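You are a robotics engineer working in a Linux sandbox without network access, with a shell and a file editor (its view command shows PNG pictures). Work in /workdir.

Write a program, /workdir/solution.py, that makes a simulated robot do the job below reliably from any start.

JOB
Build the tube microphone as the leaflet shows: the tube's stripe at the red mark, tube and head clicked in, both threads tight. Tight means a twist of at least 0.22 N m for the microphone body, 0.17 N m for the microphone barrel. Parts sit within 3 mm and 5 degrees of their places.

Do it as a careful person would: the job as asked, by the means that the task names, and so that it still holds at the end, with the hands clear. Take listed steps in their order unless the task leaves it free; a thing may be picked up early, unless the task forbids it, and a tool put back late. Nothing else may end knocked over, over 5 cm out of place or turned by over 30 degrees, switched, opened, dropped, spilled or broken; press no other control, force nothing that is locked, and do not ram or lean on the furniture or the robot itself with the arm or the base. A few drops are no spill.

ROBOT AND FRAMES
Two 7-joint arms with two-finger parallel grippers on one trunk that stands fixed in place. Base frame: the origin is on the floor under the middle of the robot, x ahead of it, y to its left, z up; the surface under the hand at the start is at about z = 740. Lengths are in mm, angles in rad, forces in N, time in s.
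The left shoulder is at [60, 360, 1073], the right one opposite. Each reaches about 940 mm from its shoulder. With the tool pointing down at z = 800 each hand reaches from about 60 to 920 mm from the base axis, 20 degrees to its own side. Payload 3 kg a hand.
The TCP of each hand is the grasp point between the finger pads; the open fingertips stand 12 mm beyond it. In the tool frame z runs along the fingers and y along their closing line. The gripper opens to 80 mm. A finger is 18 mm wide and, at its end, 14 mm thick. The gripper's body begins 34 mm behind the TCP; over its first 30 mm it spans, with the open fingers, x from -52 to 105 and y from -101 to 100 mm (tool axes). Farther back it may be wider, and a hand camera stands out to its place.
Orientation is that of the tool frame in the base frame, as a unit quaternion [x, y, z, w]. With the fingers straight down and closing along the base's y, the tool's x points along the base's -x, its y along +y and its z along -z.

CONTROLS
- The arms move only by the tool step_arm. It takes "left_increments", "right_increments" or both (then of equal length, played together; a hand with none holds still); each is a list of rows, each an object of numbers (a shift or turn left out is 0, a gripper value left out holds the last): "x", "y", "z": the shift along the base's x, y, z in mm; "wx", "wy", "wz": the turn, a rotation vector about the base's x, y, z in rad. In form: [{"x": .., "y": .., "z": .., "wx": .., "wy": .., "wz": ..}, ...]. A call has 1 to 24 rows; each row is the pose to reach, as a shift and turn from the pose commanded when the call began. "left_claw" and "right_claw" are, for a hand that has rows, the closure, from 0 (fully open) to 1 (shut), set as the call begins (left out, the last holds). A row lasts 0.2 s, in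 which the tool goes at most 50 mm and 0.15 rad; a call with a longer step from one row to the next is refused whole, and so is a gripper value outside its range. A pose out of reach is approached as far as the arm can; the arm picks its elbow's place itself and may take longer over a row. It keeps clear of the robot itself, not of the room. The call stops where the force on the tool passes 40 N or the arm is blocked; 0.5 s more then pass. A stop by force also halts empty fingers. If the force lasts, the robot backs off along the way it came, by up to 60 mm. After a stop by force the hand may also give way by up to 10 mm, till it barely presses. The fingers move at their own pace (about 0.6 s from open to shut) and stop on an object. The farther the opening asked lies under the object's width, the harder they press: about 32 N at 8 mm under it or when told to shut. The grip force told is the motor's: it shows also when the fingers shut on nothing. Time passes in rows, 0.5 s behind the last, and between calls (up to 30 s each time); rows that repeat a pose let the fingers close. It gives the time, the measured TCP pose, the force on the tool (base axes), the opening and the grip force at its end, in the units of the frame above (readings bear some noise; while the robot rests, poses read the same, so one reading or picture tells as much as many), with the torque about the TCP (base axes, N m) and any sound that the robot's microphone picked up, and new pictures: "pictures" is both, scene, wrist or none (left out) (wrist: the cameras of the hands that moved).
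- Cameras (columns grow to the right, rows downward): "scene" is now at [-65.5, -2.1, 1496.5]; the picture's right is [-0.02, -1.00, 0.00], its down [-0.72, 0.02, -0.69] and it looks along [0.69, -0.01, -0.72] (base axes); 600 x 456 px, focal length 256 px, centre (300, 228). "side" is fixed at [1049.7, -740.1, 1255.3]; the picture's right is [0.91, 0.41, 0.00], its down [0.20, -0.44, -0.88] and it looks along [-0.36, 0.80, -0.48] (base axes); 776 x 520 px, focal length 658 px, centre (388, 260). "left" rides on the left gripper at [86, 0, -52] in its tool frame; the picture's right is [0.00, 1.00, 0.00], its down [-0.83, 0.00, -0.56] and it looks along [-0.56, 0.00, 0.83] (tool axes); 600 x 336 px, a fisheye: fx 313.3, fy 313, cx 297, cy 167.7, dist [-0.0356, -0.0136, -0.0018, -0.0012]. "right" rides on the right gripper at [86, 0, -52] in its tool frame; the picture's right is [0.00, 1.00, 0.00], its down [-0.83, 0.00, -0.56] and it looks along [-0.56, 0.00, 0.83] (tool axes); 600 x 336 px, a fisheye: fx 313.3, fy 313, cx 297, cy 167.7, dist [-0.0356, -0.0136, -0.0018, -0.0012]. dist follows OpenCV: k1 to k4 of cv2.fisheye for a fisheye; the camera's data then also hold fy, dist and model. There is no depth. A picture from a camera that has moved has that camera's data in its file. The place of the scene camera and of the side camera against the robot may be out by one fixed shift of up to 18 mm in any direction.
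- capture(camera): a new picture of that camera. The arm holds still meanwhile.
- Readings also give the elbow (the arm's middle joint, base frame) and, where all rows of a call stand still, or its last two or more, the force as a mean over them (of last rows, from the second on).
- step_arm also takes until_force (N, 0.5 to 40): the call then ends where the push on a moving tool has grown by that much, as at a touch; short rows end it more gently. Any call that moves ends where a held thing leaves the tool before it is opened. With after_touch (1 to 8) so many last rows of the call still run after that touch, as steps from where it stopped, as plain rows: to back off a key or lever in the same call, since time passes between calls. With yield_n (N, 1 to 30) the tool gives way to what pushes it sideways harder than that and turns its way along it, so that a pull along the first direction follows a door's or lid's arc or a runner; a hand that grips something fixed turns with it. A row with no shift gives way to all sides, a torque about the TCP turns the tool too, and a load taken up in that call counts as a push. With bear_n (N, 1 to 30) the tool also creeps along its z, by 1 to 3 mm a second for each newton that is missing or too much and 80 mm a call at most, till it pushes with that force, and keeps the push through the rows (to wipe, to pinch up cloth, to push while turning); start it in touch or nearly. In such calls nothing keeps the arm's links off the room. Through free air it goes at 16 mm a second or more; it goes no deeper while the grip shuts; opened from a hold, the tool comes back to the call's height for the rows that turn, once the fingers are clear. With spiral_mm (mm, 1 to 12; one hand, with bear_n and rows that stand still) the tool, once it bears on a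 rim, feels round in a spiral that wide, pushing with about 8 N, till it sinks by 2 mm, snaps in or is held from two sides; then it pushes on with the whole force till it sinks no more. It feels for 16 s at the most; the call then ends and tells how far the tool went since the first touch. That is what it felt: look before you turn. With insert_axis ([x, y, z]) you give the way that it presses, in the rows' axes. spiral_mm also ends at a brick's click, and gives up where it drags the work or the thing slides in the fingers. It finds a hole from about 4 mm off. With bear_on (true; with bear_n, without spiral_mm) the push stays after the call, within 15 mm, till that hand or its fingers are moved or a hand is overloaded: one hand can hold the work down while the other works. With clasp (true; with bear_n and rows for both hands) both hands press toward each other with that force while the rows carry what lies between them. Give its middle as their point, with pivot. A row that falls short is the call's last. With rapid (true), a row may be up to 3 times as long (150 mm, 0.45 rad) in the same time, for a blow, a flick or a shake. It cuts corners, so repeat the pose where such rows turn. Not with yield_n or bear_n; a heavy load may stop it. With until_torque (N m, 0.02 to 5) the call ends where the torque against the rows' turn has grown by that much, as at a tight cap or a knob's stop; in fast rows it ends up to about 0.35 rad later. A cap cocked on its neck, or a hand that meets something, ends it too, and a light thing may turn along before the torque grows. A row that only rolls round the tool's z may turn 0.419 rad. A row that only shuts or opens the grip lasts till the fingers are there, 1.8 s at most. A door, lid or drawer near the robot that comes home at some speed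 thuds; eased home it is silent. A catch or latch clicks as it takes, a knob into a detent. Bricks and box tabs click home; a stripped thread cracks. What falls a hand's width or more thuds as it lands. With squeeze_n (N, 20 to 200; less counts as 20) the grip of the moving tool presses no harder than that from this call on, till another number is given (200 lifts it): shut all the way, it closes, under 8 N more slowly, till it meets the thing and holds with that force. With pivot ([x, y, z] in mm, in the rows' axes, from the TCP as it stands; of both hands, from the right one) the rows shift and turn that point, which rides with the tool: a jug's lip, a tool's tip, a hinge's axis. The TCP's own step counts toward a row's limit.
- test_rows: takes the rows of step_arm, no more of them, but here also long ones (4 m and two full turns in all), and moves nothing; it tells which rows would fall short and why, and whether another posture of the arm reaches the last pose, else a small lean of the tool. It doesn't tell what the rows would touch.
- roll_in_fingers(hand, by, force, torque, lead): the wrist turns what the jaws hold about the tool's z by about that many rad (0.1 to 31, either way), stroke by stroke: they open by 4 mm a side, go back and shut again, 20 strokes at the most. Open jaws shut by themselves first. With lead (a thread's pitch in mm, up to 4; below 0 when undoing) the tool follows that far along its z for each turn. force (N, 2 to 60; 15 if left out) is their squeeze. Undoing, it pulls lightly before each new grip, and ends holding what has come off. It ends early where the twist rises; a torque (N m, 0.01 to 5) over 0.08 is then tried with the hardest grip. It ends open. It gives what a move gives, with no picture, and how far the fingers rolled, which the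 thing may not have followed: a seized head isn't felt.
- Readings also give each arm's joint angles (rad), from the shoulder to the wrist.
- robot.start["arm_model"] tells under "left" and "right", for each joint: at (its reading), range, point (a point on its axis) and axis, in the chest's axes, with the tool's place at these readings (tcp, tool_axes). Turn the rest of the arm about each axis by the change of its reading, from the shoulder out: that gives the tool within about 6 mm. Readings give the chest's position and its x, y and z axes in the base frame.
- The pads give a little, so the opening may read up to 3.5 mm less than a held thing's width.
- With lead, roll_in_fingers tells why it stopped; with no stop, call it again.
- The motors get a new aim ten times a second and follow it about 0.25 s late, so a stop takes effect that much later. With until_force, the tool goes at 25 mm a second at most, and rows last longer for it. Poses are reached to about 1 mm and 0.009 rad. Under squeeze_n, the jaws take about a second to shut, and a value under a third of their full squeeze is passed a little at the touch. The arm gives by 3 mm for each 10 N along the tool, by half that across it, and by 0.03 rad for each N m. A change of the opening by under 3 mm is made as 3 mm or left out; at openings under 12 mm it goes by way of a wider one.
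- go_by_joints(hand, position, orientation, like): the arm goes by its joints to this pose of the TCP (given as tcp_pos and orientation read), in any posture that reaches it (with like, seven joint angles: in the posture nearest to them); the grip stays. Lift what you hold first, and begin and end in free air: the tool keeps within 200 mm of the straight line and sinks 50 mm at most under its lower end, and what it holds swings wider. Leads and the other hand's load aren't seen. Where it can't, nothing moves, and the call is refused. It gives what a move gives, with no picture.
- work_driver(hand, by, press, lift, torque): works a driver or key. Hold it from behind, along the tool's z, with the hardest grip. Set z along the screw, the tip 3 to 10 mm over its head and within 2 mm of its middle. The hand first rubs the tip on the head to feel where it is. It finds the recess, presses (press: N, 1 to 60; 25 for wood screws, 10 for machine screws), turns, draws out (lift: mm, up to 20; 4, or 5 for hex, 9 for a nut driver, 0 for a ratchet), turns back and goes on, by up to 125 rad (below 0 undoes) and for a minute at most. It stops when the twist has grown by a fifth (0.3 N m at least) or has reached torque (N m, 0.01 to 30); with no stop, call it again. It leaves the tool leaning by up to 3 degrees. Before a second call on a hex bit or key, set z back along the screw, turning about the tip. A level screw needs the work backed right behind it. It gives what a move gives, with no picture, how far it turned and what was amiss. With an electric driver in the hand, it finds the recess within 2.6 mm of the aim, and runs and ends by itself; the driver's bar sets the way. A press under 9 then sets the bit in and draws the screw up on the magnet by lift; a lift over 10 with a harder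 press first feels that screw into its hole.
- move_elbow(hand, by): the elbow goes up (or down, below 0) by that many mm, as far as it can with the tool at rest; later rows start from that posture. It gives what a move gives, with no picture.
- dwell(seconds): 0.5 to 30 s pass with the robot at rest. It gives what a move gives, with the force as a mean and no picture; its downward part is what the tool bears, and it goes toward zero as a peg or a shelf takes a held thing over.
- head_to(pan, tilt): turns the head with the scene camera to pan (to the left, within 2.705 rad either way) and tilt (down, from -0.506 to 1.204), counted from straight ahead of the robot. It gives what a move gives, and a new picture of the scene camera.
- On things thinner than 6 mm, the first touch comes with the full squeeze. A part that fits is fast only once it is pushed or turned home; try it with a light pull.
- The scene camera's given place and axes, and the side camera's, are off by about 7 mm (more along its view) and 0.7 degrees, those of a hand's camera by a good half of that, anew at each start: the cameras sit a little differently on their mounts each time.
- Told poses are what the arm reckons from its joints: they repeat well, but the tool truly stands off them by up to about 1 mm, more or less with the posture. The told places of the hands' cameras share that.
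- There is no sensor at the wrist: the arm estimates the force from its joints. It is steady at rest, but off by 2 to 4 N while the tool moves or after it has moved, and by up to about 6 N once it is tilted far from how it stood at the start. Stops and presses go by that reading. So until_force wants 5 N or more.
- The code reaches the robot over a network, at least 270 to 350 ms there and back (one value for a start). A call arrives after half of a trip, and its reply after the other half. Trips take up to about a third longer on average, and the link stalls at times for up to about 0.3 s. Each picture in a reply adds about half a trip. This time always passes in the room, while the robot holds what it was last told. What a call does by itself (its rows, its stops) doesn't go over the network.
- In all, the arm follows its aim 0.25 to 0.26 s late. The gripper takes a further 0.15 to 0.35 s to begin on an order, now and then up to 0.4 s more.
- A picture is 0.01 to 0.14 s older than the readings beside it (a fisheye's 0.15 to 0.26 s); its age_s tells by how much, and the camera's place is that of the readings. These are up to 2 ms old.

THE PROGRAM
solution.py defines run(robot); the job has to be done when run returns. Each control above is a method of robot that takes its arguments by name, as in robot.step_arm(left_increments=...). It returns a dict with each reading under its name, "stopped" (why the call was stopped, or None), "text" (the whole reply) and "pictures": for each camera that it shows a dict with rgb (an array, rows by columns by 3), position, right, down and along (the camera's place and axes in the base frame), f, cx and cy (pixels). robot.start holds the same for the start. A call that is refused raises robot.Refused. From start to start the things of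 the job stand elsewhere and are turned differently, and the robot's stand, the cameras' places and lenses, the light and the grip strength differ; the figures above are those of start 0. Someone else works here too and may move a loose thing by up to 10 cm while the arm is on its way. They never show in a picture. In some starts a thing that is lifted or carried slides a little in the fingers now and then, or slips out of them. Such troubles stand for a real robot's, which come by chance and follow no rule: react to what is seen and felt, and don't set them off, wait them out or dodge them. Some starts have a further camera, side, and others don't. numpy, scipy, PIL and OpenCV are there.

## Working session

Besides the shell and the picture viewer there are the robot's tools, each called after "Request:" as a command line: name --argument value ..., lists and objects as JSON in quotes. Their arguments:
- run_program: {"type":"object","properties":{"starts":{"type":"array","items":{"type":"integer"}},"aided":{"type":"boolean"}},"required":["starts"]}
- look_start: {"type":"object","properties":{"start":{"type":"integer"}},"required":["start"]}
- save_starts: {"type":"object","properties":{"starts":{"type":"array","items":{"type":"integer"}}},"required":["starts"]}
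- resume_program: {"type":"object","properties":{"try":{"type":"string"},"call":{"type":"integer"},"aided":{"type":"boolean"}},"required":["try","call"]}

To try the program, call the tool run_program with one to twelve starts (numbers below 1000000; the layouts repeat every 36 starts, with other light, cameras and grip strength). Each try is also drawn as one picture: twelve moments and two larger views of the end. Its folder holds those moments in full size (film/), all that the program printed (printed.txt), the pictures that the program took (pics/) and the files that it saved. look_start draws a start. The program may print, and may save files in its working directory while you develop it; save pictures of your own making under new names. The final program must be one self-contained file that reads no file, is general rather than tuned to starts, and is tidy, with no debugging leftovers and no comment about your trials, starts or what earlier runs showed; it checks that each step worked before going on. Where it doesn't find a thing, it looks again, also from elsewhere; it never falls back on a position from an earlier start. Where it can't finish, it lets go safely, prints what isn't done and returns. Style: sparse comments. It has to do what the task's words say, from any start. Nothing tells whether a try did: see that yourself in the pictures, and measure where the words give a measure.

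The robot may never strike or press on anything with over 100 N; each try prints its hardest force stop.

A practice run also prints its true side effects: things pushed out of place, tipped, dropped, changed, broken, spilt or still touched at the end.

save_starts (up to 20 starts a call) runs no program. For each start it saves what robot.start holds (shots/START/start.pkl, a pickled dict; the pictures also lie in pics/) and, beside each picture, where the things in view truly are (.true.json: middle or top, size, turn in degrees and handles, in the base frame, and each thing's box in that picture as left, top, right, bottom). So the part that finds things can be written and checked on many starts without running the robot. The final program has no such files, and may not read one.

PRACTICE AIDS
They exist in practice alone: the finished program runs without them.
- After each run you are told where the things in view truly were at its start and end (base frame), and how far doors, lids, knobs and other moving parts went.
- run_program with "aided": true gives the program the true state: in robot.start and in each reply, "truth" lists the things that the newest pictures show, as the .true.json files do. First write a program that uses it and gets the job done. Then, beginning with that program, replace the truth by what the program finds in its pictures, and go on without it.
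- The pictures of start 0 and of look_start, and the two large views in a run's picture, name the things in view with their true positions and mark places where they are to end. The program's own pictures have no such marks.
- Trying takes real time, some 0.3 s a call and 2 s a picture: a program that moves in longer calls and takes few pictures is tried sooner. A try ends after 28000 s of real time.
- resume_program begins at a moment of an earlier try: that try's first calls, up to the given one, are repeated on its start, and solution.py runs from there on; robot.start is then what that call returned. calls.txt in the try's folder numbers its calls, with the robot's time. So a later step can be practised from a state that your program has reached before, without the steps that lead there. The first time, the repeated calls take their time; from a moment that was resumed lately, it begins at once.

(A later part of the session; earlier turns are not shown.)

```bash
cd /workdir/dev; cat i_hands.py j_site.py
```

```text
# ---------------------------------------------------------------- taking and passing parts

# Height of the grasp point on a part, and the width there: from its top end, and from its side.
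END_GRIP = {"washer": (13, 43), "body": (20, 52), "tube": (38, 27), "ring": (13, 39), "barrel": (76, 52),
            "head": (1, 50), "shield": (212, 10)}
SIDE_GRIP = {"tube": (8, 33), "barrel": (26, 52), "head": (-32, 23), "shield": (104, 12.6)}
SPARE_GRIPS = {"tube": ((8, 33), (28, 27), (40, 27)), "barrel": ((20, 52), (50, 52), (72, 52)),
               "body": ((8, 52), (20, 52), (42, 40))}
THREADS = ("body", "barrel")
PLAY = 16
ROLLS = np.array([spin(Z, yaw) for yaw in YAWS])
Grasp = namedtuple("Grasp", "pose width cost")
Choice = namedtuple("Choice", "hand grasp opening posture")


def end_grasps(name, leans=(0,)):
    height, width = END_GRIP[name]
    return [Grasp(grasp(height + min(8 * abs(lean), 3) * (height < 15), yaw, lean), width, 1.5 * abs(lean))
            for yaw in (YAWS[6::12] if name == "shield" else YAWS) for lean in {*leans, *np.negative(leans)}]


def side_grasps(name, leans=(0, -0.15, 0.15, 0.3, 0.5)):
    height, width = SIDE_GRIP[name]
    yaws, backs = (YAWS[::12], (6, 9)) if name == "shield" else (YAWS, (0, 5))
    return [Grasp(grasp(height, yaw, -np.pi / 2 - lean) @ shift(z=-back), width, abs(lean) + back / 10)
            for yaw in yaws for lean in leans for back in backs]


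def any_grasps(name, T):
    """Grasps that will do to bring a part to a better place, or to turn it over."""
    leans, tilt = np.arange(-7, 8) / 8, between(T[:3, 2], Z)
    over = lambda height, yaws, rolls, width: [
        Grasp(inv(T) @ shift(*put(T, height * Z)) @ grasp(0, yaw, lean) @ spin(X, roll), width, abs(lean))
        for yaw in yaws for lean in leans[1::2] for roll in rolls]
    if name == "head":
        return over(0, YAWS, (-0.25, 0, 0.25), 50)
    if name not in SPARE_GRIPS:
        return end_grasps(name, leans[1::2])
    grasps = [Grasp(grasp(height, yaw, flip * tilt + lean) @ shift(z=-3), width, abs(lean))
              for height, width in SPARE_GRIPS[name] for yaw in YAWS for lean in leans
              for flip in ((1,) if abs(T[2, 2]) > 0.9 else (-1, 1))]
    if name == "tube":
        grasps += over(22, bearing(T[:, 2]) + np.array([-0.5, 0.5]) * np.pi, (0,), 71)
    return grasps


def from_above(tool, steep=0.6):
    return tool[2, 2] < -steep and abs(tool[2, 1]) < 0.55


def laid_down(name, G, width):
    """The most usual way in which a part held at G can be put on the table, and its rank. None if there is none."""
    balls = hand_balls(min(width + PLAY, 80))
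    for rank, rest in enumerate(RESTS[name]):
        rests = rest @ (ROLLS if name in ROUND else ROLLS[::12])
        tools = rests @ G
        free = (tools[:, 2, :3] @ balls[:, :3].T + tools[:, 2, 3:] - balls[:, 3]).min(1) > 0
        if free.any():
            return rests[free][tools[free, 2, 2].argmin()], rank
    return None, None


class Hands(Scout):
    makeshift = False  # whether the held part has to be set down and taken anew

    def choose(self, name, grasps, hands=HANDS, play=PLAY, steep=0.6):
        """The hand that can best take a part, with its best grasp, or None."""
        T, options = self.things[name], []
        for width in {g.width for g in grasps}:
            closed, opening = hand_balls(width + 4), min(width + play, 80)
            fit_for = [g for g in grasps if g.width == width and from_above(T @ g.pose, steep)
                       and (SHAPES[name].distance(put(g.pose, closed[:, :3])) > closed[:, 3]).all()]
            for hand in hands if fit_for else ():
                paths = [[*backed(T @ g.pose, 80, 40, 15, 0), moved(T @ g.pose, 25 * Z)] for g in fit_for]
                scores, postures = self.plan(hand, paths, opening, skip=(OTHER[hand], name))
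                options += [(score - g.cost - 2 * abs((T @ g.pose)[2, 1]), Choice(hand, g, opening, q))
                            for score, g, q in zip(scores, fit_for, postures) if score > -np.inf]
        return max(options, key=lambda option: option[0])[1] if options else None

    def best_grasp(self, name, users):
        """A grasp that gets the part by its top end into one of these hands, at once or by passing it."""
        givers = [OTHER[hand] for hand in users]
        if self.things[name][2, 2] < 0.9:
            return name in SIDE_GRIP and self.choose(name, side_grasps(name), givers)
        return (self.choose(name, end_grasps(name), users)
                or name not in THREADS and self.choose(name, end_grasps(name, (0.15, 0.3, 0.45)), users)
                or name == "shield" and self.choose(name, side_grasps(name, (-0.3, -0.4, -0.5)), givers, steep=0))

    def spare_grasp(self, name, below=np.inf):
        T, grasps = self.things[name], []
        for g in any_grasps(name, T) if name in ROUND else side_grasps(name):
            rest, rank = laid_down(name, g.pose, g.width) if from_above(T @ g.pose) else (None, None)
            if rest is not None and rank < below:
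                grasps.append(g._replace(cost=g.cost + 1 + (rest @ g.pose)[2, 2] + 4 * rank))
        return self.choose(name, grasps) or self.choose(name, grasps, play=8)

    def sight(self, hand, name):
        """Looks at a thing close up. Tells whether it is there."""
        view, T = self.look(hand), self.things[name]
        if name == "foot":
            self.sight_work(view)
            return True
        if T[2, 2] > 0.9 and (name == "shield" or T[2, 3] > TABLE + 10):
            return self.note(name, *fit(SHAPES[name], T, [view], STANDING, others=self.known(name, "rack")), 0.3)
        return self.spot(name, view)

    def close_in(self, hand, name, G, width, T):
        """Feels its way to the grasp G on a part at T, and shuts the fingers. Draws back if that fails."""
        opening = self.opening(hand)
        self.glide(hand, T @ G @ shift(z=-25))
        self.step(hand, T @ G, 25, until_force=12)
        if gap(self.at[hand], T @ G) < 4:
            self.jaws(hand, max(width - (5.5 if name == "ring" else 12), 0))
        if not width - min(8, width / 2) < self.opening(hand) < width + 3 or self.slack(hand):
            self.jaws(hand, opening)
            self.glide(hand, T @ G @ shift(z=-80))
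            raise Trouble(f"the fingers didn't get hold of the {name}")
        self.held[hand], self.widths[hand] = (name, inv(G)), self.opening(hand)

    def pick(self, name, choice):
        """Grips a part, unless a close look shows that the grasp won't do."""
        hand, G, planned = choice.hand, choice.grasp.pose, self.things[name]
        self.park(OTHER[hand])
        self.jaws(hand, choice.opening)
        self.travel(hand, choice.posture)
        for distance in (80, 40):
            if not self.sight(hand, name):
                raise Trouble(f"the {name} isn't where it was")
            T = rolled_like(self.things[name], planned) if name in ROUND else self.things[name]
            path = backed(T @ G, distance, 40, 15, 0)
            if (gap(T, planned) > 15 or between(T[:3, 2], planned[:3, 2]) > 0.3
                    or self.plan(hand, [path], choice.opening, from_here=True, skip=(name,))[0][0] == -np.inf):
                return False
            self.glide(hand, path[0])
            self.glide(hand, path[1])
            planned = T
        self.close_in(hand, name, G, choice.grasp.width, T)
        del self.things[name]
        return True

    def has_swung(self, hand, view):
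        """Finds where the part now sits in the fingers. A swing is hard to see from here, so it has to be plain."""
        name, grip = self.held[hand]
        if name == "ring":  # squeezed out of its shape
            return False
        settle = lambda swing, *freedom: fit(SHAPES[name], view.tool @ spin(Y, swing) @ grip, [view], freedom, view.tool)
        fits = [settle(0, 3, 0.2, 3, 1e-4, 1e-4, 1e-4)]
        if fits[0][1] < 0.75 and name != "washer":
            fits += [settle(swing, 4, 0.3, 4, 1e-4, 0.08, 1e-4) for swing in np.linspace(-1.2, 1.2, 13)]
        sizes = np.array([len(visible_outline(view, SHAPES[name], T)[0]) for T, _ in fits])
        merits = sizes * [1.5 * share - 0.5 for _, share in fits] / max(sizes[0], np.median(sizes), 1)
        swung = np.array([between(T[:3, 2], fits[0][0][:3, 2]) > 0.14 for T, _ in fits])
        best = np.argmax(merits - 0.2 * swung)
        self.held[hand] = name, inv(view.tool) @ fits[best * swung[best]][0]
        return swung[best]

    def check_load(self, hand):
        """A picture of the held part, which has to sit as it was taken."""
        view = self.look(hand)
        if self.has_swung(hand, view):
            self.makeshift = True
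            raise Trouble(f"the {self.held[hand][0]} has swung in the fingers")
        return view

    def open_up(self, hand):
        name, grip = self.held.pop(hand)
        self.things[name] = self.at[hand] @ grip
        self.jaws(hand, min(self.widths[hand] + PLAY, 80))

    def let_go(self, hand, back=60):
        if hand in self.held:
            self.open_up(hand)
        self.glide(hand, self.at[hand] @ shift(z=-back))

    def free_spots(self):
        """Places on the mat, the roomiest and nearest to the middle first."""
        spots = lattice(range(440, 821, 30), range(-330, 331, 30), (TABLE + 20,), 0)[:, :3]
        room = np.minimum(self.room(spots), self.room(spots + 80 * Z))
        merit = np.minimum(room, 130) - 0.15 * np.linalg.norm(spots[:, :2] - (600, 0), axis=1)
        return [shift(*spots[k, :2], TABLE) for k in np.argsort(-merit) if room[k] > 55]

    def put_down(self, hand, users=None):
        """Sets the held part down, where it can be taken well for these hands."""
        self.has_swung(hand, self.look(hand))
        name, grip = self.held[hand]
        rest, rank = laid_down(name, inv(grip) @ shift(z=-2), self.widths[hand])
        for spot in self.free_spots()[:40] if rest is not None else ():
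            places = spot @ ROLLS @ rest
            paths = [[moved(T, 50 * Z), *backed(T, 0, 60)] for T in places @ inv(grip)]
            scores, postures = self.plan(hand, paths, self.widths[hand] + PLAY, (name, grip), floor=TABLE - 2, skip=(OTHER[hand],))
            for k in np.argsort(-scores)[:min(4, (scores > -np.inf).sum())]:
                self.things[name] = places[k]
                handy = not users or self.best_grasp(name, users) or rank and self.spare_grasp(name, rank)
                del self.things[name]
                if handy:
                    self.park(OTHER[hand])
                    self.travel(hand, postures[k])
                    self.glide(hand, moved(paths[k][1], 12 * Z))
                    self.step(hand, moved(paths[k][1], -3 * Z), 15, until_force=6)
                    self.let_go(hand)
                    self.things[name] = places[k]
                    return
        raise Trouble(f"there is no room to set the {name} down")

    def meet(self, holder, own, theirs, opening):
        """Slants the held part between the hands, and brings the other one before the grasp `theirs`."""
        other = OTHER[holder]
        name, grip = self.held[holder]
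        grip = rolled_like(grip, inv(own))
        self.held[holder] = name, grip
        side = self.arms[holder if own[2, 2] < -0.7 else other].side
        sites = np.array([shift(x, y, z) @ spin(Z, yaw + side * np.pi / 2) @ spin(Y, np.pi / 4) @ shift(z=-END_GRIP[name][0])
                          for x in range(450, 751, 60) for y in range(-200, 201, 100) for z in (860, 900, 950, 1000)
                          for yaw in (-0.5, 0, 0.5)])
        sweep = circle(110, END_GRIP[name][0] + 55, 20)[0]
        sites = sites[[self.room(put(T, sweep)).min() > 40 for T in sites]]
        holding, first = self.plan(holder, [backed(T @ inv(grip), 0, 50, 100) for T in sites], 60, (name, grip), skip=(other,))
        coming, _ = self.plan(other, [backed(T @ theirs, 80, 40, 0) for T in sites], opening, skip=(holder,))
        merit = holding + coming - sites[:, 2, 3] / 150
        for k in np.argsort(-merit)[:min(12, (merit > -np.inf).sum())]:
            if self.plan(other, [backed(sites[k] @ theirs, 80, 40, 0)], opening, partner=first[k], skip=(name,))[0][0] > -np.inf:
                self.park(other)
                self.travel(holder, first[k])
                self.jaws(other, opening)
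                self.check_load(holder)
                self.go(other, [backed(self.at[holder] @ self.held[holder][1] @ theirs, 80, 40, 0)], skip=(name,))
                return
        raise Trouble(f"there is no room for both hands at the {name}")

    def watch(self, holder):
        """The other hand's picture of the held part, and the part's pose in it."""
        name, grip = self.held[holder]
        view = self.look(OTHER[holder])
        view.blockers.append((self.at[holder], hand_solid(self.opening(holder))))
        T, share = fit(SHAPES[name], self.at[holder] @ grip, [view], (2, 2, 2, 1e-4, 0.05, 1e-4), self.at[holder])
        return view, T

    def face(self, holder):
        """Brings the other hand before the free end of the held part. Gives its grasp and width there."""
        name, grip = self.held[holder]
        end = grasp(END_GRIP[name][0], np.pi if name in ROUND else np.pi / 2), END_GRIP[name][1]
        side = side_grasps(name)[0][:2]
        own, theirs = (end, side) if grip[2, 2] < -0.7 else (side, end)
        self.meet(holder, own[0], theirs[0], theirs[1] + PLAY)
        return theirs

    def hand_over(self, giver):
        """Passes a part that is held from its side to the other hand's grip on its top end, or the other way."""
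        taker, name = OTHER[giver], self.held[giver][0]
        G, width = self.face(giver)
        for _ in range(2):
            _, T = self.watch(giver)
            self.glide(taker, T @ G @ shift(z=-50))
        self.close_in(taker, name, G, width, T)
        del self.held[giver]
        self.jaws(giver, 80)
        self.glide(giver, self.at[giver] @ shift(z=-80))

    def pushes(self, name, way):
        """Paths on which the shut fingers come down just behind a part, and push it this way."""
        T, balls = self.things[name], hand_balls(0)
        for x, y, yaw, lean, roll in self.random.uniform(-1, 1, (200, 5)) * (8, 8, np.pi, 0.4, 0.3):
            tool = shift(*put(T, BULK[name][:, :3]).mean(0)[:2] + (x, y), TABLE + 18) @ grasp(0, yaw, lean) @ spin(X, roll)
            while (SHAPES[name].distance(put(inv(T) @ tool, balls[:, :3])) - balls[:, 3]).min() < 5:
                tool = moved(tool, -4 * way)
            yield [*backed(tool, 80, 0), moved(tool, 30 * way), *backed(moved(tool, 60 * way), 0, 80)]

    def push_clear(self, name):
        """Pushes a part that no grasp fits towards more room."""
        points, paths, gains = put(self.things[name], BULK[name][:, :3]), [], []
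        for way in ROLLS[:, :3, 0] if name in ROUND else ():
            rooms = [self.room(points + length * way, name).min() for length in range(0, 61, 10)]
            if min(rooms) > min(rooms[0] - 1, 8) and rooms[-1] > rooms[0] + 5:
                paths += self.pushes(name, way)
                gains += [rooms[-1] / 30 - 3 * path[0][2, 2] for path in paths[len(gains):]]
        rates = {hand: (self.plan(hand, paths, 0, skip=(OTHER[hand], name))[0] + gains).max() for hand in HANDS if paths}
        hand, rate = max(rates.items(), key=second, default=(None, -np.inf))
        if rate == -np.inf:
            raise Trouble(f"no hand can take the {name}")
        self.park(OTHER[hand])
        self.jaws(hand, 0)
        _, begin, _, end, _ = paths[self.go(hand, paths, -np.array(gains), skip=(name,))]
        self.glide(hand, begin @ shift(z=-30))
        if not self.step(hand, begin, 25, until_force=8):
            self.step(hand, end, 20, until_force=10)
        self.things[name] = moved(self.things[name], 0.7 * (self.at[hand] - begin)[:3, 3] * (1, 1, 0))
        self.let_go(hand, 80)
        self.jaws(hand, 80)
        self.spot(name, self.look(hand))

    def take(self, name, users):
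        """Gets a part by its top end into one of these hands, and tells which."""
        for _ in range(14):
            hand = next(iter(self.held), None)
            if hand and self.makeshift:
                self.empty(users)
            elif hand and self.held[hand][1][2, 2] > -0.7:
                self.hand_over(hand)
            elif hand:
                return hand
            elif name not in self.things:
                raise Trouble(f"the {name} isn't to be seen")
            else:
                best = self.best_grasp(name, users)
                choice, self.makeshift = best or self.spare_grasp(name), not best
                if not choice and self.caution == 1:
                    self.caution = 0.4
                elif not choice:
                    self.push_clear(name)
                elif self.pick(name, choice):
                    self.glide(choice.hand, moved(self.at[choice.hand], 25 * Z), 60)
        raise Trouble(f"no hand can take the {name}")

    def empty(self, users=None):
        """Sets down what is held."""
        for hand, (name, grip) in list(self.held.items()):
            if laid_down(name, inv(grip) @ shift(z=-2), self.widths[hand])[0] is None and name in SIDE_GRIP:
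                self.hand_over(hand)
            self.put_down(next(iter(self.held)), users)


# ---------------------------------------------------------------- choosing where to build

# What each part sits on, where, and how far above that it enters.
SEATS = {"washer": ("foot", STUD, 25), "body": ("foot", STUD @ shift(z=14), 11), "tube": ("body", shift(z=48), 14),
         "ring": ("tube", shift(z=16), 42), "barrel": ("body", shift(z=26), 80), "head": ("barrel", shift(z=140.4), 10),
         "shield": ("foot", SLOT @ shift(z=-18), 18)}
SOLE = lattice(np.linspace(-85, 85, 9), np.linspace(-55, 55, 6), (8,), 0)[:, :3]
MAT = Box((330, 900), (-380, 380), (0, 2 * TABLE))


def soles(poses):
    return SOLE @ poses[:, :3, :3].mT + poses[:, None, :3, 3]


def foot_grasps(handle, height, width, closing):
    return [Grasp(handle @ grasp(height + 5 * abs(lean), closing + flip, lean), width, 1.5 * abs(lean))
            for flip in (0, np.pi) for lean in (0, -0.25, 0.25, -0.5, 0.5)]


def swivel(x, angle):
    return shift(x) @ spin(Z, angle) @ shift(-x)


# The heavy foot slips unless it is dragged along the fingers' closing line: lengthwise, or sideways, which swivels it.
Drag = namedtuple("Drag", "grasps stride cost")
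DRAGS = [*(Drag(foot_grasps(SLOT, -4, 26, 0), swivel(-72, angle), 0.2) for angle in (-0.15, 0.15)),
         *(Drag(foot_grasps(SLOT, -4, 18, np.pi / 2), shift(length), 0.2) for length in (-18, 18)),
         *(Drag(foot_grasps(STUD, 14, 10, 0), swivel(122, angle), 0.35) for angle in (-0.12, 0.12)),
         Drag(foot_grasps(STUD, 14, 10, np.pi / 2), shift(-18), 0.3)]
Leg = namedtuple("Leg", "drag way")
LIFT = 3  # keeps the foot's edge from digging in


class Planner(Hands):
    def seat(self, name):
        base, offset, _ = SEATS[name]
        return self.things[base] @ offset

    def users(self, name, least=0.5):
        """The hands that reach the seat of this part, turned any way that the job may need."""
        def rate(hand, base, yaws, heights):
            paths = [[self.things["foot"] @ base @ grasp(height, yaw) for height in heights] for yaw in yaws]
            return self.plan(hand, paths, 80, skip=(OTHER[hand], "foot", name, *LOOSE))[0]

        if name == "shield":
            return [hand for hand in HANDS if rate(hand, SLOT, YAWS[6::12], (260, 195)).max() > least + 0.5]
        return [hand for hand in HANDS if rate(hand, STUD, YAWS[::2], (245, 120, 15)).min() > least]

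    def beyond(self, hand, points):
        return np.clip(np.hypot(*(points - self.arms[hand].shoulder).T[:2]) - 740, 0, 60)

    def detours(self, foot):
        """How many parts would have to be moved before they can be used, with the foot at this pose."""
        kept, self.things = self.things, {**self.things, "foot": foot}
        users = self.users("body", 1)
        shield = users and self.best_grasp("shield", self.users("shield", 1))
        if shield:
            count = int(shield.grasp.width == SIDE_GRIP["shield"][1])
            for name in SEATS:
                count += name in LOOSE and name in kept and not self.best_grasp(name, users)
                self.things[name] = self.seat(name)
        else:  # of no use, but nearer is a step on the way
            count = 10 + min(self.beyond(hand, (foot @ STUD)[:3, 3]) for hand in HANDS) / 20
        self.things = kept
        return count

    def foot_way(self, start, drag, strides=12):
        """The poses that a drag takes the foot through, as far as it stays on the mat and clear of everything."""
        way = start @ np.array([np.linalg.matrix_power(drag.stride, k) for k in range(strides + 1)])
        room = np.minimum(self.room(soles(way), "foot"), -MAT.distance(soles(way))).min(1)
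        return way[np.logical_and.accumulate(room > min(room[0] - 1, 14))]

    def foot_legs(self, start):
        ways = [Leg(drag, self.foot_way(start, drag)) for drag in DRAGS]
        return [Leg(drag, way[:end + 1]) for drag, way in ways for end in range(1, len(way))]

    def foot_grasp(self, drag, way):
        options, opening = [], drag.grasps[0].width + PLAY
        paths = [[*backed(way[0] @ g.pose, 80, 0), *way[2::2] @ g.pose, *backed(way[-1] @ g.pose, 0, 60)] for g in drag.grasps]
        for hand in HANDS:
            scores, postures = self.plan(hand, paths, opening, skip=(OTHER[hand], "foot"))
            options += [(Choice(hand, g, opening, q), score - g.cost)
                        for score, g, q in zip(scores, drag.grasps, postures) if score > -np.inf]
        return max(options, key=second)[0] if options else None

    def foot_courses(self):
        """Courses of one or two legs that end at different sites, the likeliest first, each with its cost."""
        firsts = [leg for leg in self.foot_legs(self.things["foot"]) if self.foot_grasp(*leg)]
        courses = [[leg] for leg in firsts] + [[leg, then] for leg in firsts for then in self.foot_legs(leg.way[-1])]
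        if not courses:
            return
        costs = np.array([sum(drag.cost + 0.01 * len(way) for drag, way in course) for course in courses])
        sites = np.array([course[-1].way[-1] for course in courses])
        studs, slots = (sites @ STUD)[:, :3, 3], (sites @ SLOT)[:, :3, 3]
        merit = (np.minimum(self.room(soles(sites), "foot").min(1), 40) + 0.6 * np.minimum(self.room(studs, "foot"), 150)
                 - sum(self.beyond(hand, studs) for hand in HANDS)
                 - self.beyond("left" if self.things["rack"][1, 3] > 0 else "right", slots))
        for thrift in (20, 60, 150) * 12:
            k = np.argmax(merit - thrift * costs)
            apart = np.linalg.norm(sites[:, :3, 3] - sites[k, :3, 3], axis=1) + 40 * (1 - sites[:, :3, 0] @ sites[k, :3, 0])
            if merit[k] > -np.inf and self.foot_grasp(*courses[k][-1]):
                merit[apart < 25] = -np.inf
                yield courses[k], costs[k]
            else:
                merit[apart < 10] = -np.inf

    def foot_course(self):
        """The legs that bring the foot to a better site, if there is one."""
        needed = sum(name in self.things and not self.best_grasp(name, HANDS) for name in LOOSE)
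        least, best = self.detours(self.things["foot"]), []
        for course, cost in self.foot_courses() if least > needed else ():
            cost += self.detours(course[-1].way[-1]) if cost + needed < least else np.inf
            if cost < least:
                least, best = cost, course
        return best

    def drag_foot(self, drag, strides):
        choice = self.foot_grasp(drag, self.foot_way(self.things["foot"], drag, strides))
        if not choice or not self.pick("foot", choice):
            return False
        hand, G = choice.hand, choice.grasp.pose
        self.things["foot"] = self.at[hand] @ inv(G)
        try:
            for T in self.foot_way(self.things["foot"], drag, strides):
                stopped = self.step(hand, moved(T @ G, LIFT * Z), 60)
                self.things["foot"] = moved(self.at[hand], -LIFT * Z) @ inv(G)
                if stopped:
                    raise Trouble(stopped)
        finally:
            self.held.pop(hand, None)
            self.jaws(hand, choice.opening)
            self.let_go(hand)
        self.sight_work(self.look(hand), pivot=shift(*G[:3, 3]), doubt=0.5)
        return True

    def place_foot(self):
        """Brings the foot to where the hands can build on it."""
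        for _ in range(5):
            course = self.foot_course()
            if not course:
                return
            self.empty()
            all(self.drag_foot(drag, len(way) - 1) for drag, way in course)
```

```bash
cd /workdir/dev; cat k_build.py z_debug.py mock.py all.sh lg.sh
```

```text
# ---------------------------------------------------------------- building

# How far above its seat a part may stand once it has entered, before it is pushed or screwed home.
ENTERED = {"washer": 4, "body": 8.5, "tube": 5.5, "ring": 9, "barrel": 9, "head": 8, "shield": 4}
CLICKS = ("tube", "head")
# Where the fingertips can press on a part: its top, and their opening.
TOPS = {"washer": (14, 20), "tube": (58, 0), "ring": (12, 31), "head": (24.6, 0), "shield": (220, 0)}
RING_DROP = 30  # pinched, the ring is oval and would jam on the glass; let go this high, it slides down by itself
TWIST = {"body": 0.35, "barrel": 0.27}
DEGREES = np.radians(np.arange(360))
AROUND = np.c_[np.cos(DEGREES), np.sin(DEGREES), 0 * DEGREES]


def peak(profile):
    """Angle and height of the highest narrow peak in a profile round a circle."""
    best = sum(np.roll(profile, k) for k in range(-3, 4)).argmax()
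    near = np.arange(-12, 13)
    values = np.roll(profile, -best)[near]
    weights = np.maximum(values - values.max() / 2, 1e-9)
    return np.radians(best + weights @ near / weights.sum()), values.max()


def base_profile(view, T):
    """Paleness round the tube's base, where it faces the camera."""
    points = put(T, 16.4 * AROUND[:, None] + np.linspace(3, 13, 11)[:, None] * Z)
    facing = (unit(view.eye - points[:, 5]) * (AROUND @ T[:3, :3].T)).sum(1) > 0.4
    pale = np.percentile(sample(view.logs, view.project(points))[..., 1:].mean(-1), 25, axis=1)
    return np.ma.array(pale - np.median(pale[facing]), mask=~facing)


def stripe_in(profiles):
    """A glint stays put while the tube turns, so the stripe is what all pictures agree on."""
    profiles = np.ma.array(profiles)
    return peak((profiles.min(0) + np.ma.median(profiles, 0)).filled(0) / 2)


class Builder(Planner):
    def set_on(self, hand):
        """Lines the held part up over its seat, and lowers it till it has entered."""
        name, grip = self.held[hand]
        entry = SEATS[name][2]
        yaws = {"tube": (0,), "shield": (0, np.pi)}.get(name, YAWS)
        goal = lambda yaw, lift: moved(self.seat(name) @ spin(Z, yaw) @ inv(self.held[hand][1]), lift * Z)
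        self.park(OTHER[hand])
        paths = [[goal(yaw, lift) for lift in (entry + 30, entry, 0)] for yaw in yaws]
        scores, postures = self.plan(hand, paths, self.widths[hand] + PLAY, skip=(name,))
        if scores.max() == -np.inf:
            raise Trouble(f"the {hand} arm can't set the {name} on")
        best = np.argmax(scores - (name in THREADS) * 0.1 * abs(postures[:, 6] - self.arms[hand].middle))
        yaw = yaws[best]
        self.travel(hand, postures[best])
        for lift in (entry + 12, entry + 5, entry + 5):
            view = self.check_load(hand)
            self.sight_work(view, [(view.tool @ self.held[hand][1], SHAPES[name])])
            self.glide(hand, goal(yaw, lift), 40)
        self.step(hand, goal(yaw, RING_DROP if name == "ring" else -2), 15, until_force=7)
        highest = RING_DROP + 4 if name == "ring" else ENTERED[name]
        if self.height(hand) > highest and name != "ring":
            self.step(hand, self.at[hand], rest=2, bear_n=10, spiral_mm=3, insert_axis=[0, 0, -1])
        if self.height(hand) > highest or name == "barrel" and not self.snapped:
            self.glide(hand, goal(yaw, entry + 20), 30)
            raise Trouble(f"the {name} doesn't go on")

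    def height(self, hand):
        """How far the held part is above its seat."""
        name, grip = self.held[hand]
        return (self.told(hand) @ grip)[2, 3] - self.seat(name)[2, 3]

    def click_in(self, hand, name):
        for force, speed in ((24, 4), (31, 4), (37, 4), (40, 15)):
            if not self.snapped:
                self.step(hand, moved(self.at[hand], -(ENTERED[name] + 0.3 * force) * Z), speed, until_force=force)
        if not self.snapped:
            self.glide(hand, moved(self.at[hand], 35 * Z), 30)
            raise Trouble(f"the {name} doesn't click in")

    def tamp(self, name):
        """Presses a part that has entered home with the fingertips. Tells which hand did it."""
        top, opening = TOPS[name]
        goal = lambda yaw, lift: self.seat(name) @ grasp(top + 12 + lift, yaw)
        paths = [[goal(yaw, lift) for lift in (ENTERED[name] + 50, 3)] for yaw in YAWS]
        hand = max(self.empty_hands(), key=lambda hand: self.plan(hand, paths, opening, skip=(OTHER[hand], name))[0].max())
        self.park(OTHER[hand])
        self.jaws(hand, opening)
        yaw = YAWS[self.go(hand, paths, skip=(name,))]
        self.sight_work(self.look(hand))
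        self.glide(hand, goal(yaw, ENTERED[name] + 8))
        self.step(hand, goal(yaw, -5), 15, until_force=10)
        if name in CLICKS:
            self.click_in(hand, name)
        self.glide(hand, goal(yaw, 50))
        self.jaws(hand, 80)
        return hand

    def twist(self, hand):
        """Turns the tool on a little, and gives the torque about it."""
        self.step(hand, self.at[hand] @ spin(Z, 0.028), rest=1)
        return self.reading[f"{hand}_moment"][2]

    def tighten(self, hand, squeeze):
        """Tells whether a twist well over the one asked for was reached. Single readings are too noisy for that."""
        arm = self.arms[hand]
        back = min(arm.side * (self.joints(hand)[6] - arm.middle) + 1.2, 0)
        self.glide(hand, rolled_like(shift(*self.at[hand][:3, 3]) @ DOWN, self.at[hand]) @ spin(Z, back))
        idle, twists = np.mean([self.twist(hand) for _ in range(5)]), [0] * 6
        self.jaws(hand, 0, squeeze)
        tight = False
        while not tight and len(twists) < 30:
            twists.append(self.twist(hand) - idle)
            tight = min(twists[-2:]) > 0.5 or np.mean(twists[-3:]) > 0.43 or np.mean(twists[-6:]) > 0.36
        self.jaws(hand, self.widths[hand] + PLAY)
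        return tight

    def screw_on(self, hand):
        name, grip = self.held.pop(hand)
        self.things[name] = rolled_like(self.seat(name), self.at[hand] @ grip)
        for turns, squeeze in ((2.5, 25), (2.5, 25), (1, 32), (1, 200), (1, 25)):  # a harder grip shakes the reading
            stopped = self.call("roll_in_fingers", hand=hand, by=2 * np.pi * turns, force=15, torque=TWIST[name], lead=1.5)["stopped"]
            self.at[hand] = self.told(hand)
            if (stopped or turns == 1) and self.tighten(hand, squeeze):
                return
        self.let_go(hand)
        raise Trouble(f"the {name} doesn't get tight")

    def roll_range(self, hand):
        """The least and the greatest angle that the wrist has room to roll to."""
        arm, q = self.arms[hand], self.joints(hand)
        Q = line(np.r_[q[:6], arm.low[6] + 0.15], np.r_[q[:6], arm.high[6] - 0.15], 0.1)
        blocked = Q[self.clearance(hand, Q, self.opening(hand), self.held[hand]) < 0, 6]
        return max(blocked[blocked < q[6]] + 0.1, default=Q[0, 6]), min(blocked[blocked > q[6]] - 0.1, default=Q[-1, 6])

    def inspect(self, hand):
        """Turns the held part before the other hand's camera, to learn its tilt and where the tube's stripe is."""
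        if gap(*self.at.values()) > 200:
            self.face(hand)
        else:
            self.check_load(hand)
        (name, grip), now = self.held[hand], self.joints(hand)[6]
        near, far = sorted(self.roll_range(hand), key=lambda end: abs(end - now))
        tilts, weights, profiles = [], [], []
        for roll in np.linspace(near, far, 9) if name == "tube" else [np.clip(far, now - np.pi / 2, now + np.pi / 2)]:
            self.swing(hand, np.r_[self.joints(hand)[:6], roll])
            view, T = self.watch(hand)
            tilts.append(rotvec((inv(self.at[hand]) @ T @ inv(grip))[:3, :3])[1])
            weights.append((self.at[hand][:3, 1] @ view.tool[:3, 2]) ** 2)
            profiles.append(base_profile(view, T))
        grip = spin(Y, np.average(tilts, weights=weights)) @ grip
        if name == "tube":
            angle, strength = stripe_in(profiles)
            if strength < 0.25:
                raise Trouble("the tube's stripe isn't to be seen")
            grip = grip @ spin(Z, angle)
        self.held[hand] = name, grip

    def find_mark(self, view):
        """Sets the built body's x through its red mark."""
        T, others = self.things["body"], self.known("body")
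        T, _ = fit(SHAPES["body"], T, [view], (2, 2, 1, 1e-4, 1e-4, 1e-4), others=others)
        points = put(T, AROUND[:, None] * np.linspace(13, 18, 6)[:, None] + 48 * Z)
        redness = (sample(view.logs, view.project(points)) @ (1, -1, 0)).mean(1)
        angle, strength = peak(redness - np.median(redness))
        if strength < 0.2:
            raise Trouble("the body's red mark isn't to be seen")
        self.things["body"], _ = fit(SHAPES["body"], T @ spin(Z, angle), [view], (1, 1, 0.5, 1e-4, 1e-4, 0.03),
                                     others=others)

    def stands_at(self, name, view):
        """How far above its seat the picture shows a part that isn't held; infinite if it hasn't entered."""
        self.sight_work(view)
        seat = rolled_like(self.seat(name), self.things.get(name, UPRIGHT)) if name in ROUND else self.seat(name)
        T, share = max((fit(SHAPES[name], moved(seat, lift * Z), [view], (1, 1, 1.5, 0.01, 0.01, 1e-4), others=self.known(name))
                        for lift in range(0, int(ENTERED[name]) + 1, 4)), key=second)
        height, doubt = T[2, 3] - seat[2, 3], 0.52 if name in ("body", "ring", "barrel") else 0.38
        return height if height > -4 and self.note(name, T, share, doubt) else np.inf

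    def fit_new(self, name):
        """Brings a part from the table to its seat. Tells which hand did it."""
        hand = self.take(name, self.users(name))
        if name in SIDE_GRIP and name in ROUND:
            self.inspect(hand)
        self.set_on(hand)
        if name in THREADS:
            self.screw_on(hand)
        elif name in CLICKS:
            self.click_in(hand, name)
        elif name != "ring":
            self.step(hand, moved(self.at[hand], -8 * Z), 8, until_force=10)
        self.let_go(hand)
        return hand

    def fit_again(self, name):
        """Drives home a part that has entered its seat. Tells which hand did it."""
        if name not in THREADS:
            return self.tamp(name)
        choice = self.best_grasp(name, HANDS)
        if not choice or not self.pick(name, choice):
            raise Trouble(f"no hand can take hold of the {name} again")
        self.screw_on(choice.hand)
        self.let_go(choice.hand)
        return choice.hand

    def add(self, name):
        """Takes one step of the leaflet, from wherever the part is by now."""
        if name == "barrel" and not self.snapped:  # the tube was heard to come out
            self.empty()
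            self.tamp("tube")
        entered = name in self.things and gap(self.things[name], self.seat(name)) < ENTERED[name]
        view = self.look(self.fit_again(name) if entered else self.fit_new(name))
        if self.stands_at(name, view) > (ENTERED[name] if entered else 4.5):  # driven home twice, touch outweighs sight
            raise Trouble(f"the {name} doesn't sit in its place")
        if name == "body":
            self.find_mark(view)
        if name == "barrel":
            self.snapped = False  # from here on the sounds are the head's
        if name == "shield" and not self.snapped:
            self.tamp("head")
        self.built.append(name)

    def find_work(self, *others):
        last = self.things["foot"]
        on_foot = {part: inv(last) @ self.things[part] for part in self.built}
        self.find(["foot", *others])
        foot = self.things.setdefault("foot", last)
        self.things.update({part: foot @ T for part, T in on_foot.items()})

    def on_seat(self, name):
        view = self.peer(put(self.seat(name), END_GRIP[name][0] * Z), 70)
        return self.stands_at(name, view) < np.inf

    def pluck_ring(self):
        """Feels for a ring that is cocked on the tube's top, and lifts it off. Tells whether it was there."""
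        hand, (height, width) = self.users("ring")[0], END_GRIP["ring"]
        places = lambda: moved(self.seat("ring"), (RING_DROP - 4) * Z) @ ROLLS
        self.things.pop("ring", None)
        self.park(OTHER[hand])
        self.jaws(hand, 60)
        best = self.go(hand, [backed(T @ grasp(height), 70, 0) for T in places()])
        self.sight_work(self.look(hand))
        try:
            self.close_in(hand, "ring", grasp(height), width, places()[best])
        except Trouble:
            return False
        self.makeshift = True
        self.glide(hand, moved(self.at[hand], 45 * Z), 20)
        return True

    def regroup(self, name, doubt_foot):
        """Finds out where things are after a step that failed."""
        last = [*self.at.values(), *([self.things[name]] if name in self.things else [])]
        by_seat = name in SEATS and min(np.hypot(*(T - self.seat(name))[:2, 3]) for T in last) < 40
        for hand in self.empty_hands():
            path = backed(self.at[hand], 0, 50)
            if self.at[hand][2, 3] < TABLE + 150 and self.plan(hand, [path[1:]], self.opening(hand), from_here=True)[0][0] > -np.inf:
                self.glide(hand, path[1])
            if self.held:
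                self.park(hand)
        if name == "foot":
            return self.find_work(*LOOSE)
        if doubt_foot:
            self.find_work()
            if name == "washer":
                self.place_foot()
        if self.held or by_seat and (self.on_seat(name) or name == "ring" and self.pluck_ring()):
            return
        self.find(["rack", "shield"] if name == "shield" else [part for part in LOOSE if part not in self.built])
        if "tube" not in self.built:
            self.study_tube()
        if name not in self.things and not by_seat and not self.on_seat(name) and name == "ring":
            self.pluck_ring()

    def persist(self, name, action, attempts):
        """Repeats a step till it has worked. Tells whether it has."""
        trouble = None
        for attempt in range(attempts):
            self.caution, self.whim = 1.0, 0.3 if trouble else 0.0
            try:
                if trouble:
                    self.regroup(name, isinstance(trouble, FootMoved) or attempt == 3)
                action()
                return True
            except SETBACKS as caught:
                trouble = caught
                print(f"Trouble with the {name}: {trouble}.")
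        return False

    def build(self):
        self.survey()
        self.persist("foot", self.place_foot, 4)
        for name in SEATS:
            if not self.persist(name, lambda: self.add(name), 8):
                raise Trouble(f"the {name} couldn't be put in place")

    def withdraw(self):
        self.empty()
        for hand in HANDS:
            self.park(hand)


def run(robot):
    job = Builder(robot)
    for action in (job.build, job.withdraw):
        try:
            action()
        except SETBACKS as trouble:
            print(f"Stopped: {trouble}.")
    missing = [name for name in SEATS if name not in job.built]
    print(f"Not fitted: {', '.join(missing)}." if missing else "The microphone is built.")


# ================================================================ DEBUG (dev only)
import pickle, time, re, copy
np.set_printoptions(precision=2, suppress=True, linewidth=200)
DBG = dict(n=0, views=[], log=None, truth={}, t0=time.time())
def dlog(*a):
    if DBG['log'] is None: DBG['log'] = open('log.txt', 'w')
    print(f"[{DBG['n']}]", *a, file=DBG['log'], flush=True)
_call = Rig.call
def _dcall(self, control, **k):
    try: r = _call(self, control, **k)
    except Refusal as e:
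        dlog('REFUSED', e, k.get('hand'), np.array(k.get('like', 0)), 'from', self.joints(k.get('hand', 'left'))); DBG['refused'] = DBG.get('refused', 0) + 1; raise
    DBG['n'] += 1
    hand = k.get('hand') or k.get('camera') or ('left' if 'left_increments' in k else 'right')
    opts = {a: (round(b, 2) if isinstance(b, float) else b) for a, b in k.items() if not a.endswith('increments') and a not in ('position', 'like', 'orientation', 'hand', 'camera') and (a, b) != ('squeeze_n', 200)}
    rows = k.get(hand + '_increments')
    way = np.array([rows[-1].get(c, 0) for c in ('x', 'y', 'z', 'wx', 'wy', 'wz')]) if rows else ''
    extra = [l for l in r['text'].split('\n') if not re.match(r'(left_|right_|time_s|chest|head pan)', l)] if control != 'capture' else []
    g = self.reading
    if not DBG.get('quiet') or r['stopped']: dlog(f"t{g['time_s']:.0f}", control, hand, way, opts, '->', np.array(g[hand + '_tcp_pos']), 'F', np.array(g[hand + '_ft_force']), 'M', np.array(g[hand + '_moment']), 'w', g[hand + '_grip_width'], g[hand + '_finger_force'], re.sub(r"\w+ joints allow[^]]*]|the commanded pose.*|stops so far: \d+, the hardest at \d+ N", '', ' '.join(extra)))
    for t in r.get('truth', ()):
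        DBG['truth'][t['name']] = t
    return r
Rig.call = _dcall
_look = Rig.look
def _dlook(self, hand):
    v = _look(self, hand)
    v.n, v.fits = DBG['n'], []
    DBG['views'].append(dict(n=v.n, hand=hand, picture=v.picture, mount=v.mount, opening=v.opening, cast=v.cast, fits=v.fits,
                             things=dict(self.things), held=dict(self.held), at=dict(self.at), truth=dict(DBG['truth'])))
    return v
Rig.look = _dlook
_fit = fit
def fit(shape, T, views, freedom, frame=None, others=()):
    R, share = _fit(shape, T, views, freedom, frame, others)
    axes = np.eye(3) if frame is None else frame[:3, :3]
    if len(views) == 1 and hasattr(views[0], 'fits'):
        name = next((n for n, s in SHAPES.items() if s is shape), 'group')
        v = views[0]
        v.fits.append((name, R, share, v.project(put(R, visible_outline(v, shape, R, others)[0])), __import__('sys')._getframe(1).f_code.co_name))
        if v.fits[-1][-1] != 'settle' and (v.fits[-1][-1] != '<lambda>' or freedom[4] + freedom[5] < 0.05):
            dlog('   fit', name, v.fits[-1][-1], f'{share:.2f}', 'at', R[:3, 3], 'moved', (R[:3, 3] - T[:3, 3]) @ axes, np.degrees(rotvec(R[:3, :3] @ T[:3, :3].T) @ axes))
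    return R, share
def _wrap(cls, name, show=lambda self, r, a: ''):
    f = getattr(cls, name)
    def g(self, *a, **k):
        r = f(self, *a, **k)
        dlog('  ', name, *[x for x in a if isinstance(x, str)], show(self, r, a))
        return r
    setattr(cls, name, g)
_P = lambda T: f"{T[:3, 3]} hd {np.degrees(bearing(T[:, 2 if T[2, 2] < .99 else 0])):.0f} tilt {np.degrees(np.arccos(np.clip(T[2, 2], -1, 1))):.0f}"
_wrap(Search, 'best', lambda s, r, a: f'{s.name} q {r[1]:.2f} {_P(r[0])}')
_wrap(Scout, 'spot', lambda s, r, a: f'{r} {_P(s.things[a[0]])}')
_wrap(Hands, 'choose', lambda s, r, a: r and f'{r.hand} w{r.grasp.width} cost {r.grasp.cost:.2f}')
_stripe = stripe_in
def stripe_in(p):
    r = _stripe(p); dlog('   stripe', np.degrees(r[0]).round(1), round(r[1], 2), [(round(np.degrees(a)), round(float(b), 2)) for a, b in (peak(x.filled(0)) for x in p)]); return r
def TR(name):
    t = DBG['truth'].get({'foot':'microphone foot','washer':'shock washer','ring':'tube damper ring','body':'microphone body','tube':'microphone tube','barrel':'microphone barrel','head':'capsule head','shield':'pop shield'}[name])
    return t and f"TRUE {name} {t['centre']} yaw {t['yaw']} tilt {t['tilt']} z {t['foot_top_z']}"
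def checkpoint(job, tag):
    dlog('CHECKPOINT', tag)
    pickle.dump({k: v for k, v in job.__dict__.items() if k not in ('robot', 'reading', 'fences')} | dict(n=DBG['n'], fence_ends=[b.ends for b in job.fences], reading={k: v for k, v in job.reading.items() if k != 'pictures'}, arms=None, model={k: job.reading.get(k) for k in ('arm_model', 'chest position')}), open(f'cp_{DBG["n"]}_{tag}.pkl', 'wb'))
def restore(robot, cls, blob):
    import base64
    st = pickle.loads(base64.b64decode(blob))
    robot.start.update({k: v for k, v in st['model'].items() if k not in robot.start})
    job = cls(robot); DBG['n'] = st.pop('n')
    job.fences = [Box(*e) for e in st.pop('fence_ends')]
    for k in ('arms', 'model', 'reading'): st.pop(k)
    job.__dict__.update(st)
    return job
def dump():
    for d in DBG['views']:
        d['picture'] = dict(d['picture'])
        d['picture']['rgb'] = cv2.imencode('.png', d['picture']['rgb'])[1]
    pickle.dump(DBG['views'], open('views.pkl', 'wb'))
    print('calls', DBG['n'], 'real', round(time.time() - DBG['t0']))

_wrap(Builder, 'height', lambda s, r, a: f'{s.held[a[0]][0]} {r:.1f}')
_wrap(Builder, 'stands_at', lambda s, r, a: f'{r:.1f} {TR(a[0])}')
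_wrap(Planner, 'foot_course', lambda s, r, a: f'{_P(s.things["foot"])} -> ' + str([([d is drag for d in DRAGS].index(True), len(way) - 1, _P(way[-1])) for drag, way in r]))
_wrap(Hands, 'push_clear'); _wrap(Hands, 'put_down'); _wrap(Hands, 'hand_over')
_tw = Builder.twist
def _twist(self, hand):
    DBG['quiet'] = True; r = _tw(self, hand); DBG['quiet'] = False; DBG.setdefault('tw', []).append(r); return r
Builder.twist = _twist
_wrap(Builder, 'tighten', lambda s, r, a: f"{r} {DBG.pop('tw')}")
_persist = Builder.persist
def _dpersist(self, name, *a):
    checkpoint(self, name); r = _persist(self, name, *a); dlog('DONE', name, r, TR(name)); return r
_wrap(Scout, 'sight_work', lambda s, r, a: f"{_P(s.things['foot'])} {TR('foot')}")
_wrap(Hands, 'has_swung', lambda s, r, a: f"{r} {s.held[a[0]][0]} at {inv(s.held[a[0]][1])[:3, 3]} z {s.held[a[0]][1][:3, 2]} {TR(s.held[a[0]][0])}")
_wrap(Builder, 'pluck_ring', lambda s, r, a: r)
Builder.persist = _dpersist
_print = print
def print(*a, **k):
    e = __import__('sys').exception()
    if 'file' not in k and e and not isinstance(e, Trouble): a += (__import__('traceback').format_exc(),)
    if 'file' not in k: dlog('PRINT', *a); _print(f"[{DBG['n']}]", *a)
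    else: _print(*a, **k)
"""mock.py starts... : runs the whole flow kinematically with perfect sight"""
exec(open('/workdir/dev/off.py').read().split("if __name__")[0]); exec(open('/workdir/dev/top.py').read())
import traceback
class Mock(Builder):
    def call(self,control,**k):
        self.ncalls+=1; g=self.reading; stopped=None
        hand=k.get('hand') or ('left' if 'left_increments' in k else 'right'); arm=self.arms[hand]; q=self.joints(hand)
        if control=='go_by_joints': q=np.array(k['like'])
        elif control=='step_arm':
            T=arm.tool(q)
            for r in k[hand+'_increments']:
                G=pose(T[:3,3]+[r['x'],r['y'],r['z']],turn([r['wx'],r['wy'],r['wz']])@T[:3,:3])
                Q,ok=arm.solve(G,q,20)
                if not ok[0] or arm.ease(Q)[0]<-0.01 : self.notes.append(f'short {sys._getframe(2).f_code.co_name}/{sys._getframe(3).f_code.co_name}'); break
                q=Q[0]
            if hand+'_claw' in k:
                want=80*(1-k[hand+'_claw']); fr=sys._getframe(3)
                g[hand+'_grip_width']=fr.f_locals['width']-1.5 if fr.f_code.co_name=='close_in' else want; g[hand+'_finger_force']=30*(fr.f_code.co_name=='close_in')
            if 'until_force' in k and k['until_force']>20: self.snapped=True
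        elif control=='roll_in_fingers': stopped='twist'
        T=arm.tool(q); g[hand+'_joint angles']=q; g[hand+'_tcp_pos']=T[:3,3]; g[hand+'_orientation']=Rotation.from_matrix(T[:3,:3]).as_quat()
        return dict(stopped=stopped,text='')
    def look(self,hand):
        class V: tool=self.at[hand]
        return V
    def sight(self,hand,name):
        T=self.things[name]
        if name=='foot': self.things[name]=shift(*T[:2,3],TABLE)@spin(Z,bearing(T[:,0]))
        return True
    def has_swung(self,hand,view): return False
    def sight_work(self,*a,**k): pass
    def watch(self,h): return None,self.at[h]@self.held[h][1]
    def survey(self):
        for hand in HANDS:
            self.call('go_by_joints',hand=hand,like=self.joints(hand)); self.at[hand]=self.told(hand)
            self.glide(hand, moved(self.at[hand], max(1110 - self.at[hand][2, 3], 0) * Z))
        self.overview(STATIONS[0]); self.study_tube()
    def overview(self,st):
        self.casts=dict.fromkeys(HANDS,0); return super().overview(st)
    def spot(self,*a): return True
    def find(self,names): pass
    def tighten(self,hand,w): return True
    def inspect(self,hand):
        if gap(*self.at.values())>200: self.face(hand)
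        name,grip=self.held[hand]; now=self.joints(hand)[6]
        near,far=sorted(self.roll_range(hand),key=lambda e:abs(e-now))
        if abs(far-near)<5: self.notes.append(f'roll {name} {abs(far-near):.1f}')
        for roll in np.linspace(near,far,9) if name=='tube' else [np.clip(far,now-np.pi/2,now+np.pi/2)]: self.swing(hand,np.r_[self.joints(hand)[:6],roll])
        if name=='tube': self.held[hand]=name,grip@spin(Z,RNG.uniform(0,6.3))
    def find_mark(self,v): pass
    def push_clear(self,n): T=self.things[n]; super().push_clear(n); self.notes.append(f'nudge {n} {(self.things[n]-T)[:2,3].round()}')
    def hand_over(self,h): self.notes+=['pass shield']*(self.held[h][0]=='shield'); super().hand_over(h)
    def stands_at(self,name,view):
        if sys._getframe(1).f_code.co_name=='on_seat': return np.inf
        self.things[name]=self.seat(name); return 0
    def put_down(self,hand,users=None):
        n=self.held[hand][0]; self.notes.append('fetch '+n); super().put_down(hand,users)
    def drag_foot(self,drag,n): r=super().drag_foot(drag,n); self.notes.append('Bt- Bt+ Bs- Bs+ St- St+ Ss-'.split()[[d is drag for d in DRAGS].index(True)]+f'{n}'+'?'*(not r)); return r
    def foot_course(self):
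        t=time.time(); d=self.detours(self.things['foot']); r=super().foot_course(); self.notes.append(f'd{d:.1f}({time.time()-t:.0f}s)'); return r
    def persist(self,name,action,n):
        if os.environ.get('FOOT') and name!='foot': return True
        k={'body':2,'shield':0,'barrel':1}.get(name)
        if os.environ.get('DROP') and k is not None:
            was=self.things.pop(name)[:2,3]
            while True:
                T=shift(*(was+RNG.normal(0,70,2)),TABLE)@spin(Z,RNG.uniform(0,6.3))@RESTS[name][k]
                if self.room(put(T,BULK[name][:,:3])).min()>10: break
            self.things[name]=T; self.notes.append(f'[{name} {T[:2,3].round()} {np.degrees(bearing(T[:,2])):.0f}]')
        self.caution=1
        try: action(); self.notes+=['daring '+name]*(self.caution<1)
        except Trouble as e:
            self.notes.append(f'!!{name}: {e}'); cv2.imwrite(f'/tmp/top{self.s:02d}{name}.png',top(self,(),0.4,f'{self.s} {name}'))
            pickle.dump({k:v for k,v in self.__dict__.items() if k not in('robot','arms')},open(f'/tmp/fail{self.s}{name}.pkl','wb'))
            self.held={}
            if name!='foot': self.things[name]=self.seat(name); self.built.append(name)
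        return True
def mock(s):
    w=world(s); j=Mock(w.robot); j.things=w.things; j.ncalls=0; j.notes=[]; j.s=s
    for n,p in MISSING.get(s,{}).items(): j.things[n]=p
    return j
MISSING={}
RNG=np.random.default_rng([int(os.environ.get('SEED',0)),int(sys.argv[1]) if len(sys.argv)>1 else 0])
if __name__=='__main__':
  for s in map(int,sys.argv[1:]):
    t0=time.time(); j=mock(s); j.notes+=['no '+n for n in SEATS if n not in j.things]
    try: j.build(); j.withdraw()
    except Exception: j.notes.append(traceback.format_exc(-3))
    print(f'{s:2d}',round(time.time()-t0),j.ncalls,' | '.join(j.notes),flush=True)
#!/bin/bash
# all.sh script [starts...]
f=$1; shift; L=("$@"); [ ${#L[@]} = 0 ] && L=($(seq 0 35))
printf '%s\n' "${L[@]}" | OMP_NUM_THREADS=1 OPENBLAS_NUM_THREADS=1 xargs -P2 -n2 python3 $f | sort -n -s
#!/bin/bash
# lg.sh run [from] [to] : short log
d=$(ls -d /workdir/runs/*$1 | tail -1)
awk -F'[][]' -v a=${2:-0} -v b=${3:-99999} '$2>=a && $2<=b' $d/log.txt | grep -v "go_by_joints.*[0-9] *$" | grep -v "step_arm.*{} ->.*[0-9] *$" | grep -v "capture" | grep -v " choose " | sed -E 's/ M \[[^]]*\]//; s/\[0\. 0\. 0\. 0\. 0\. 0\.\] //; s/the force on the tool changed by as much as was asked/felt/; s/ +/ /g' | cut -c1-${W:-330}
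```

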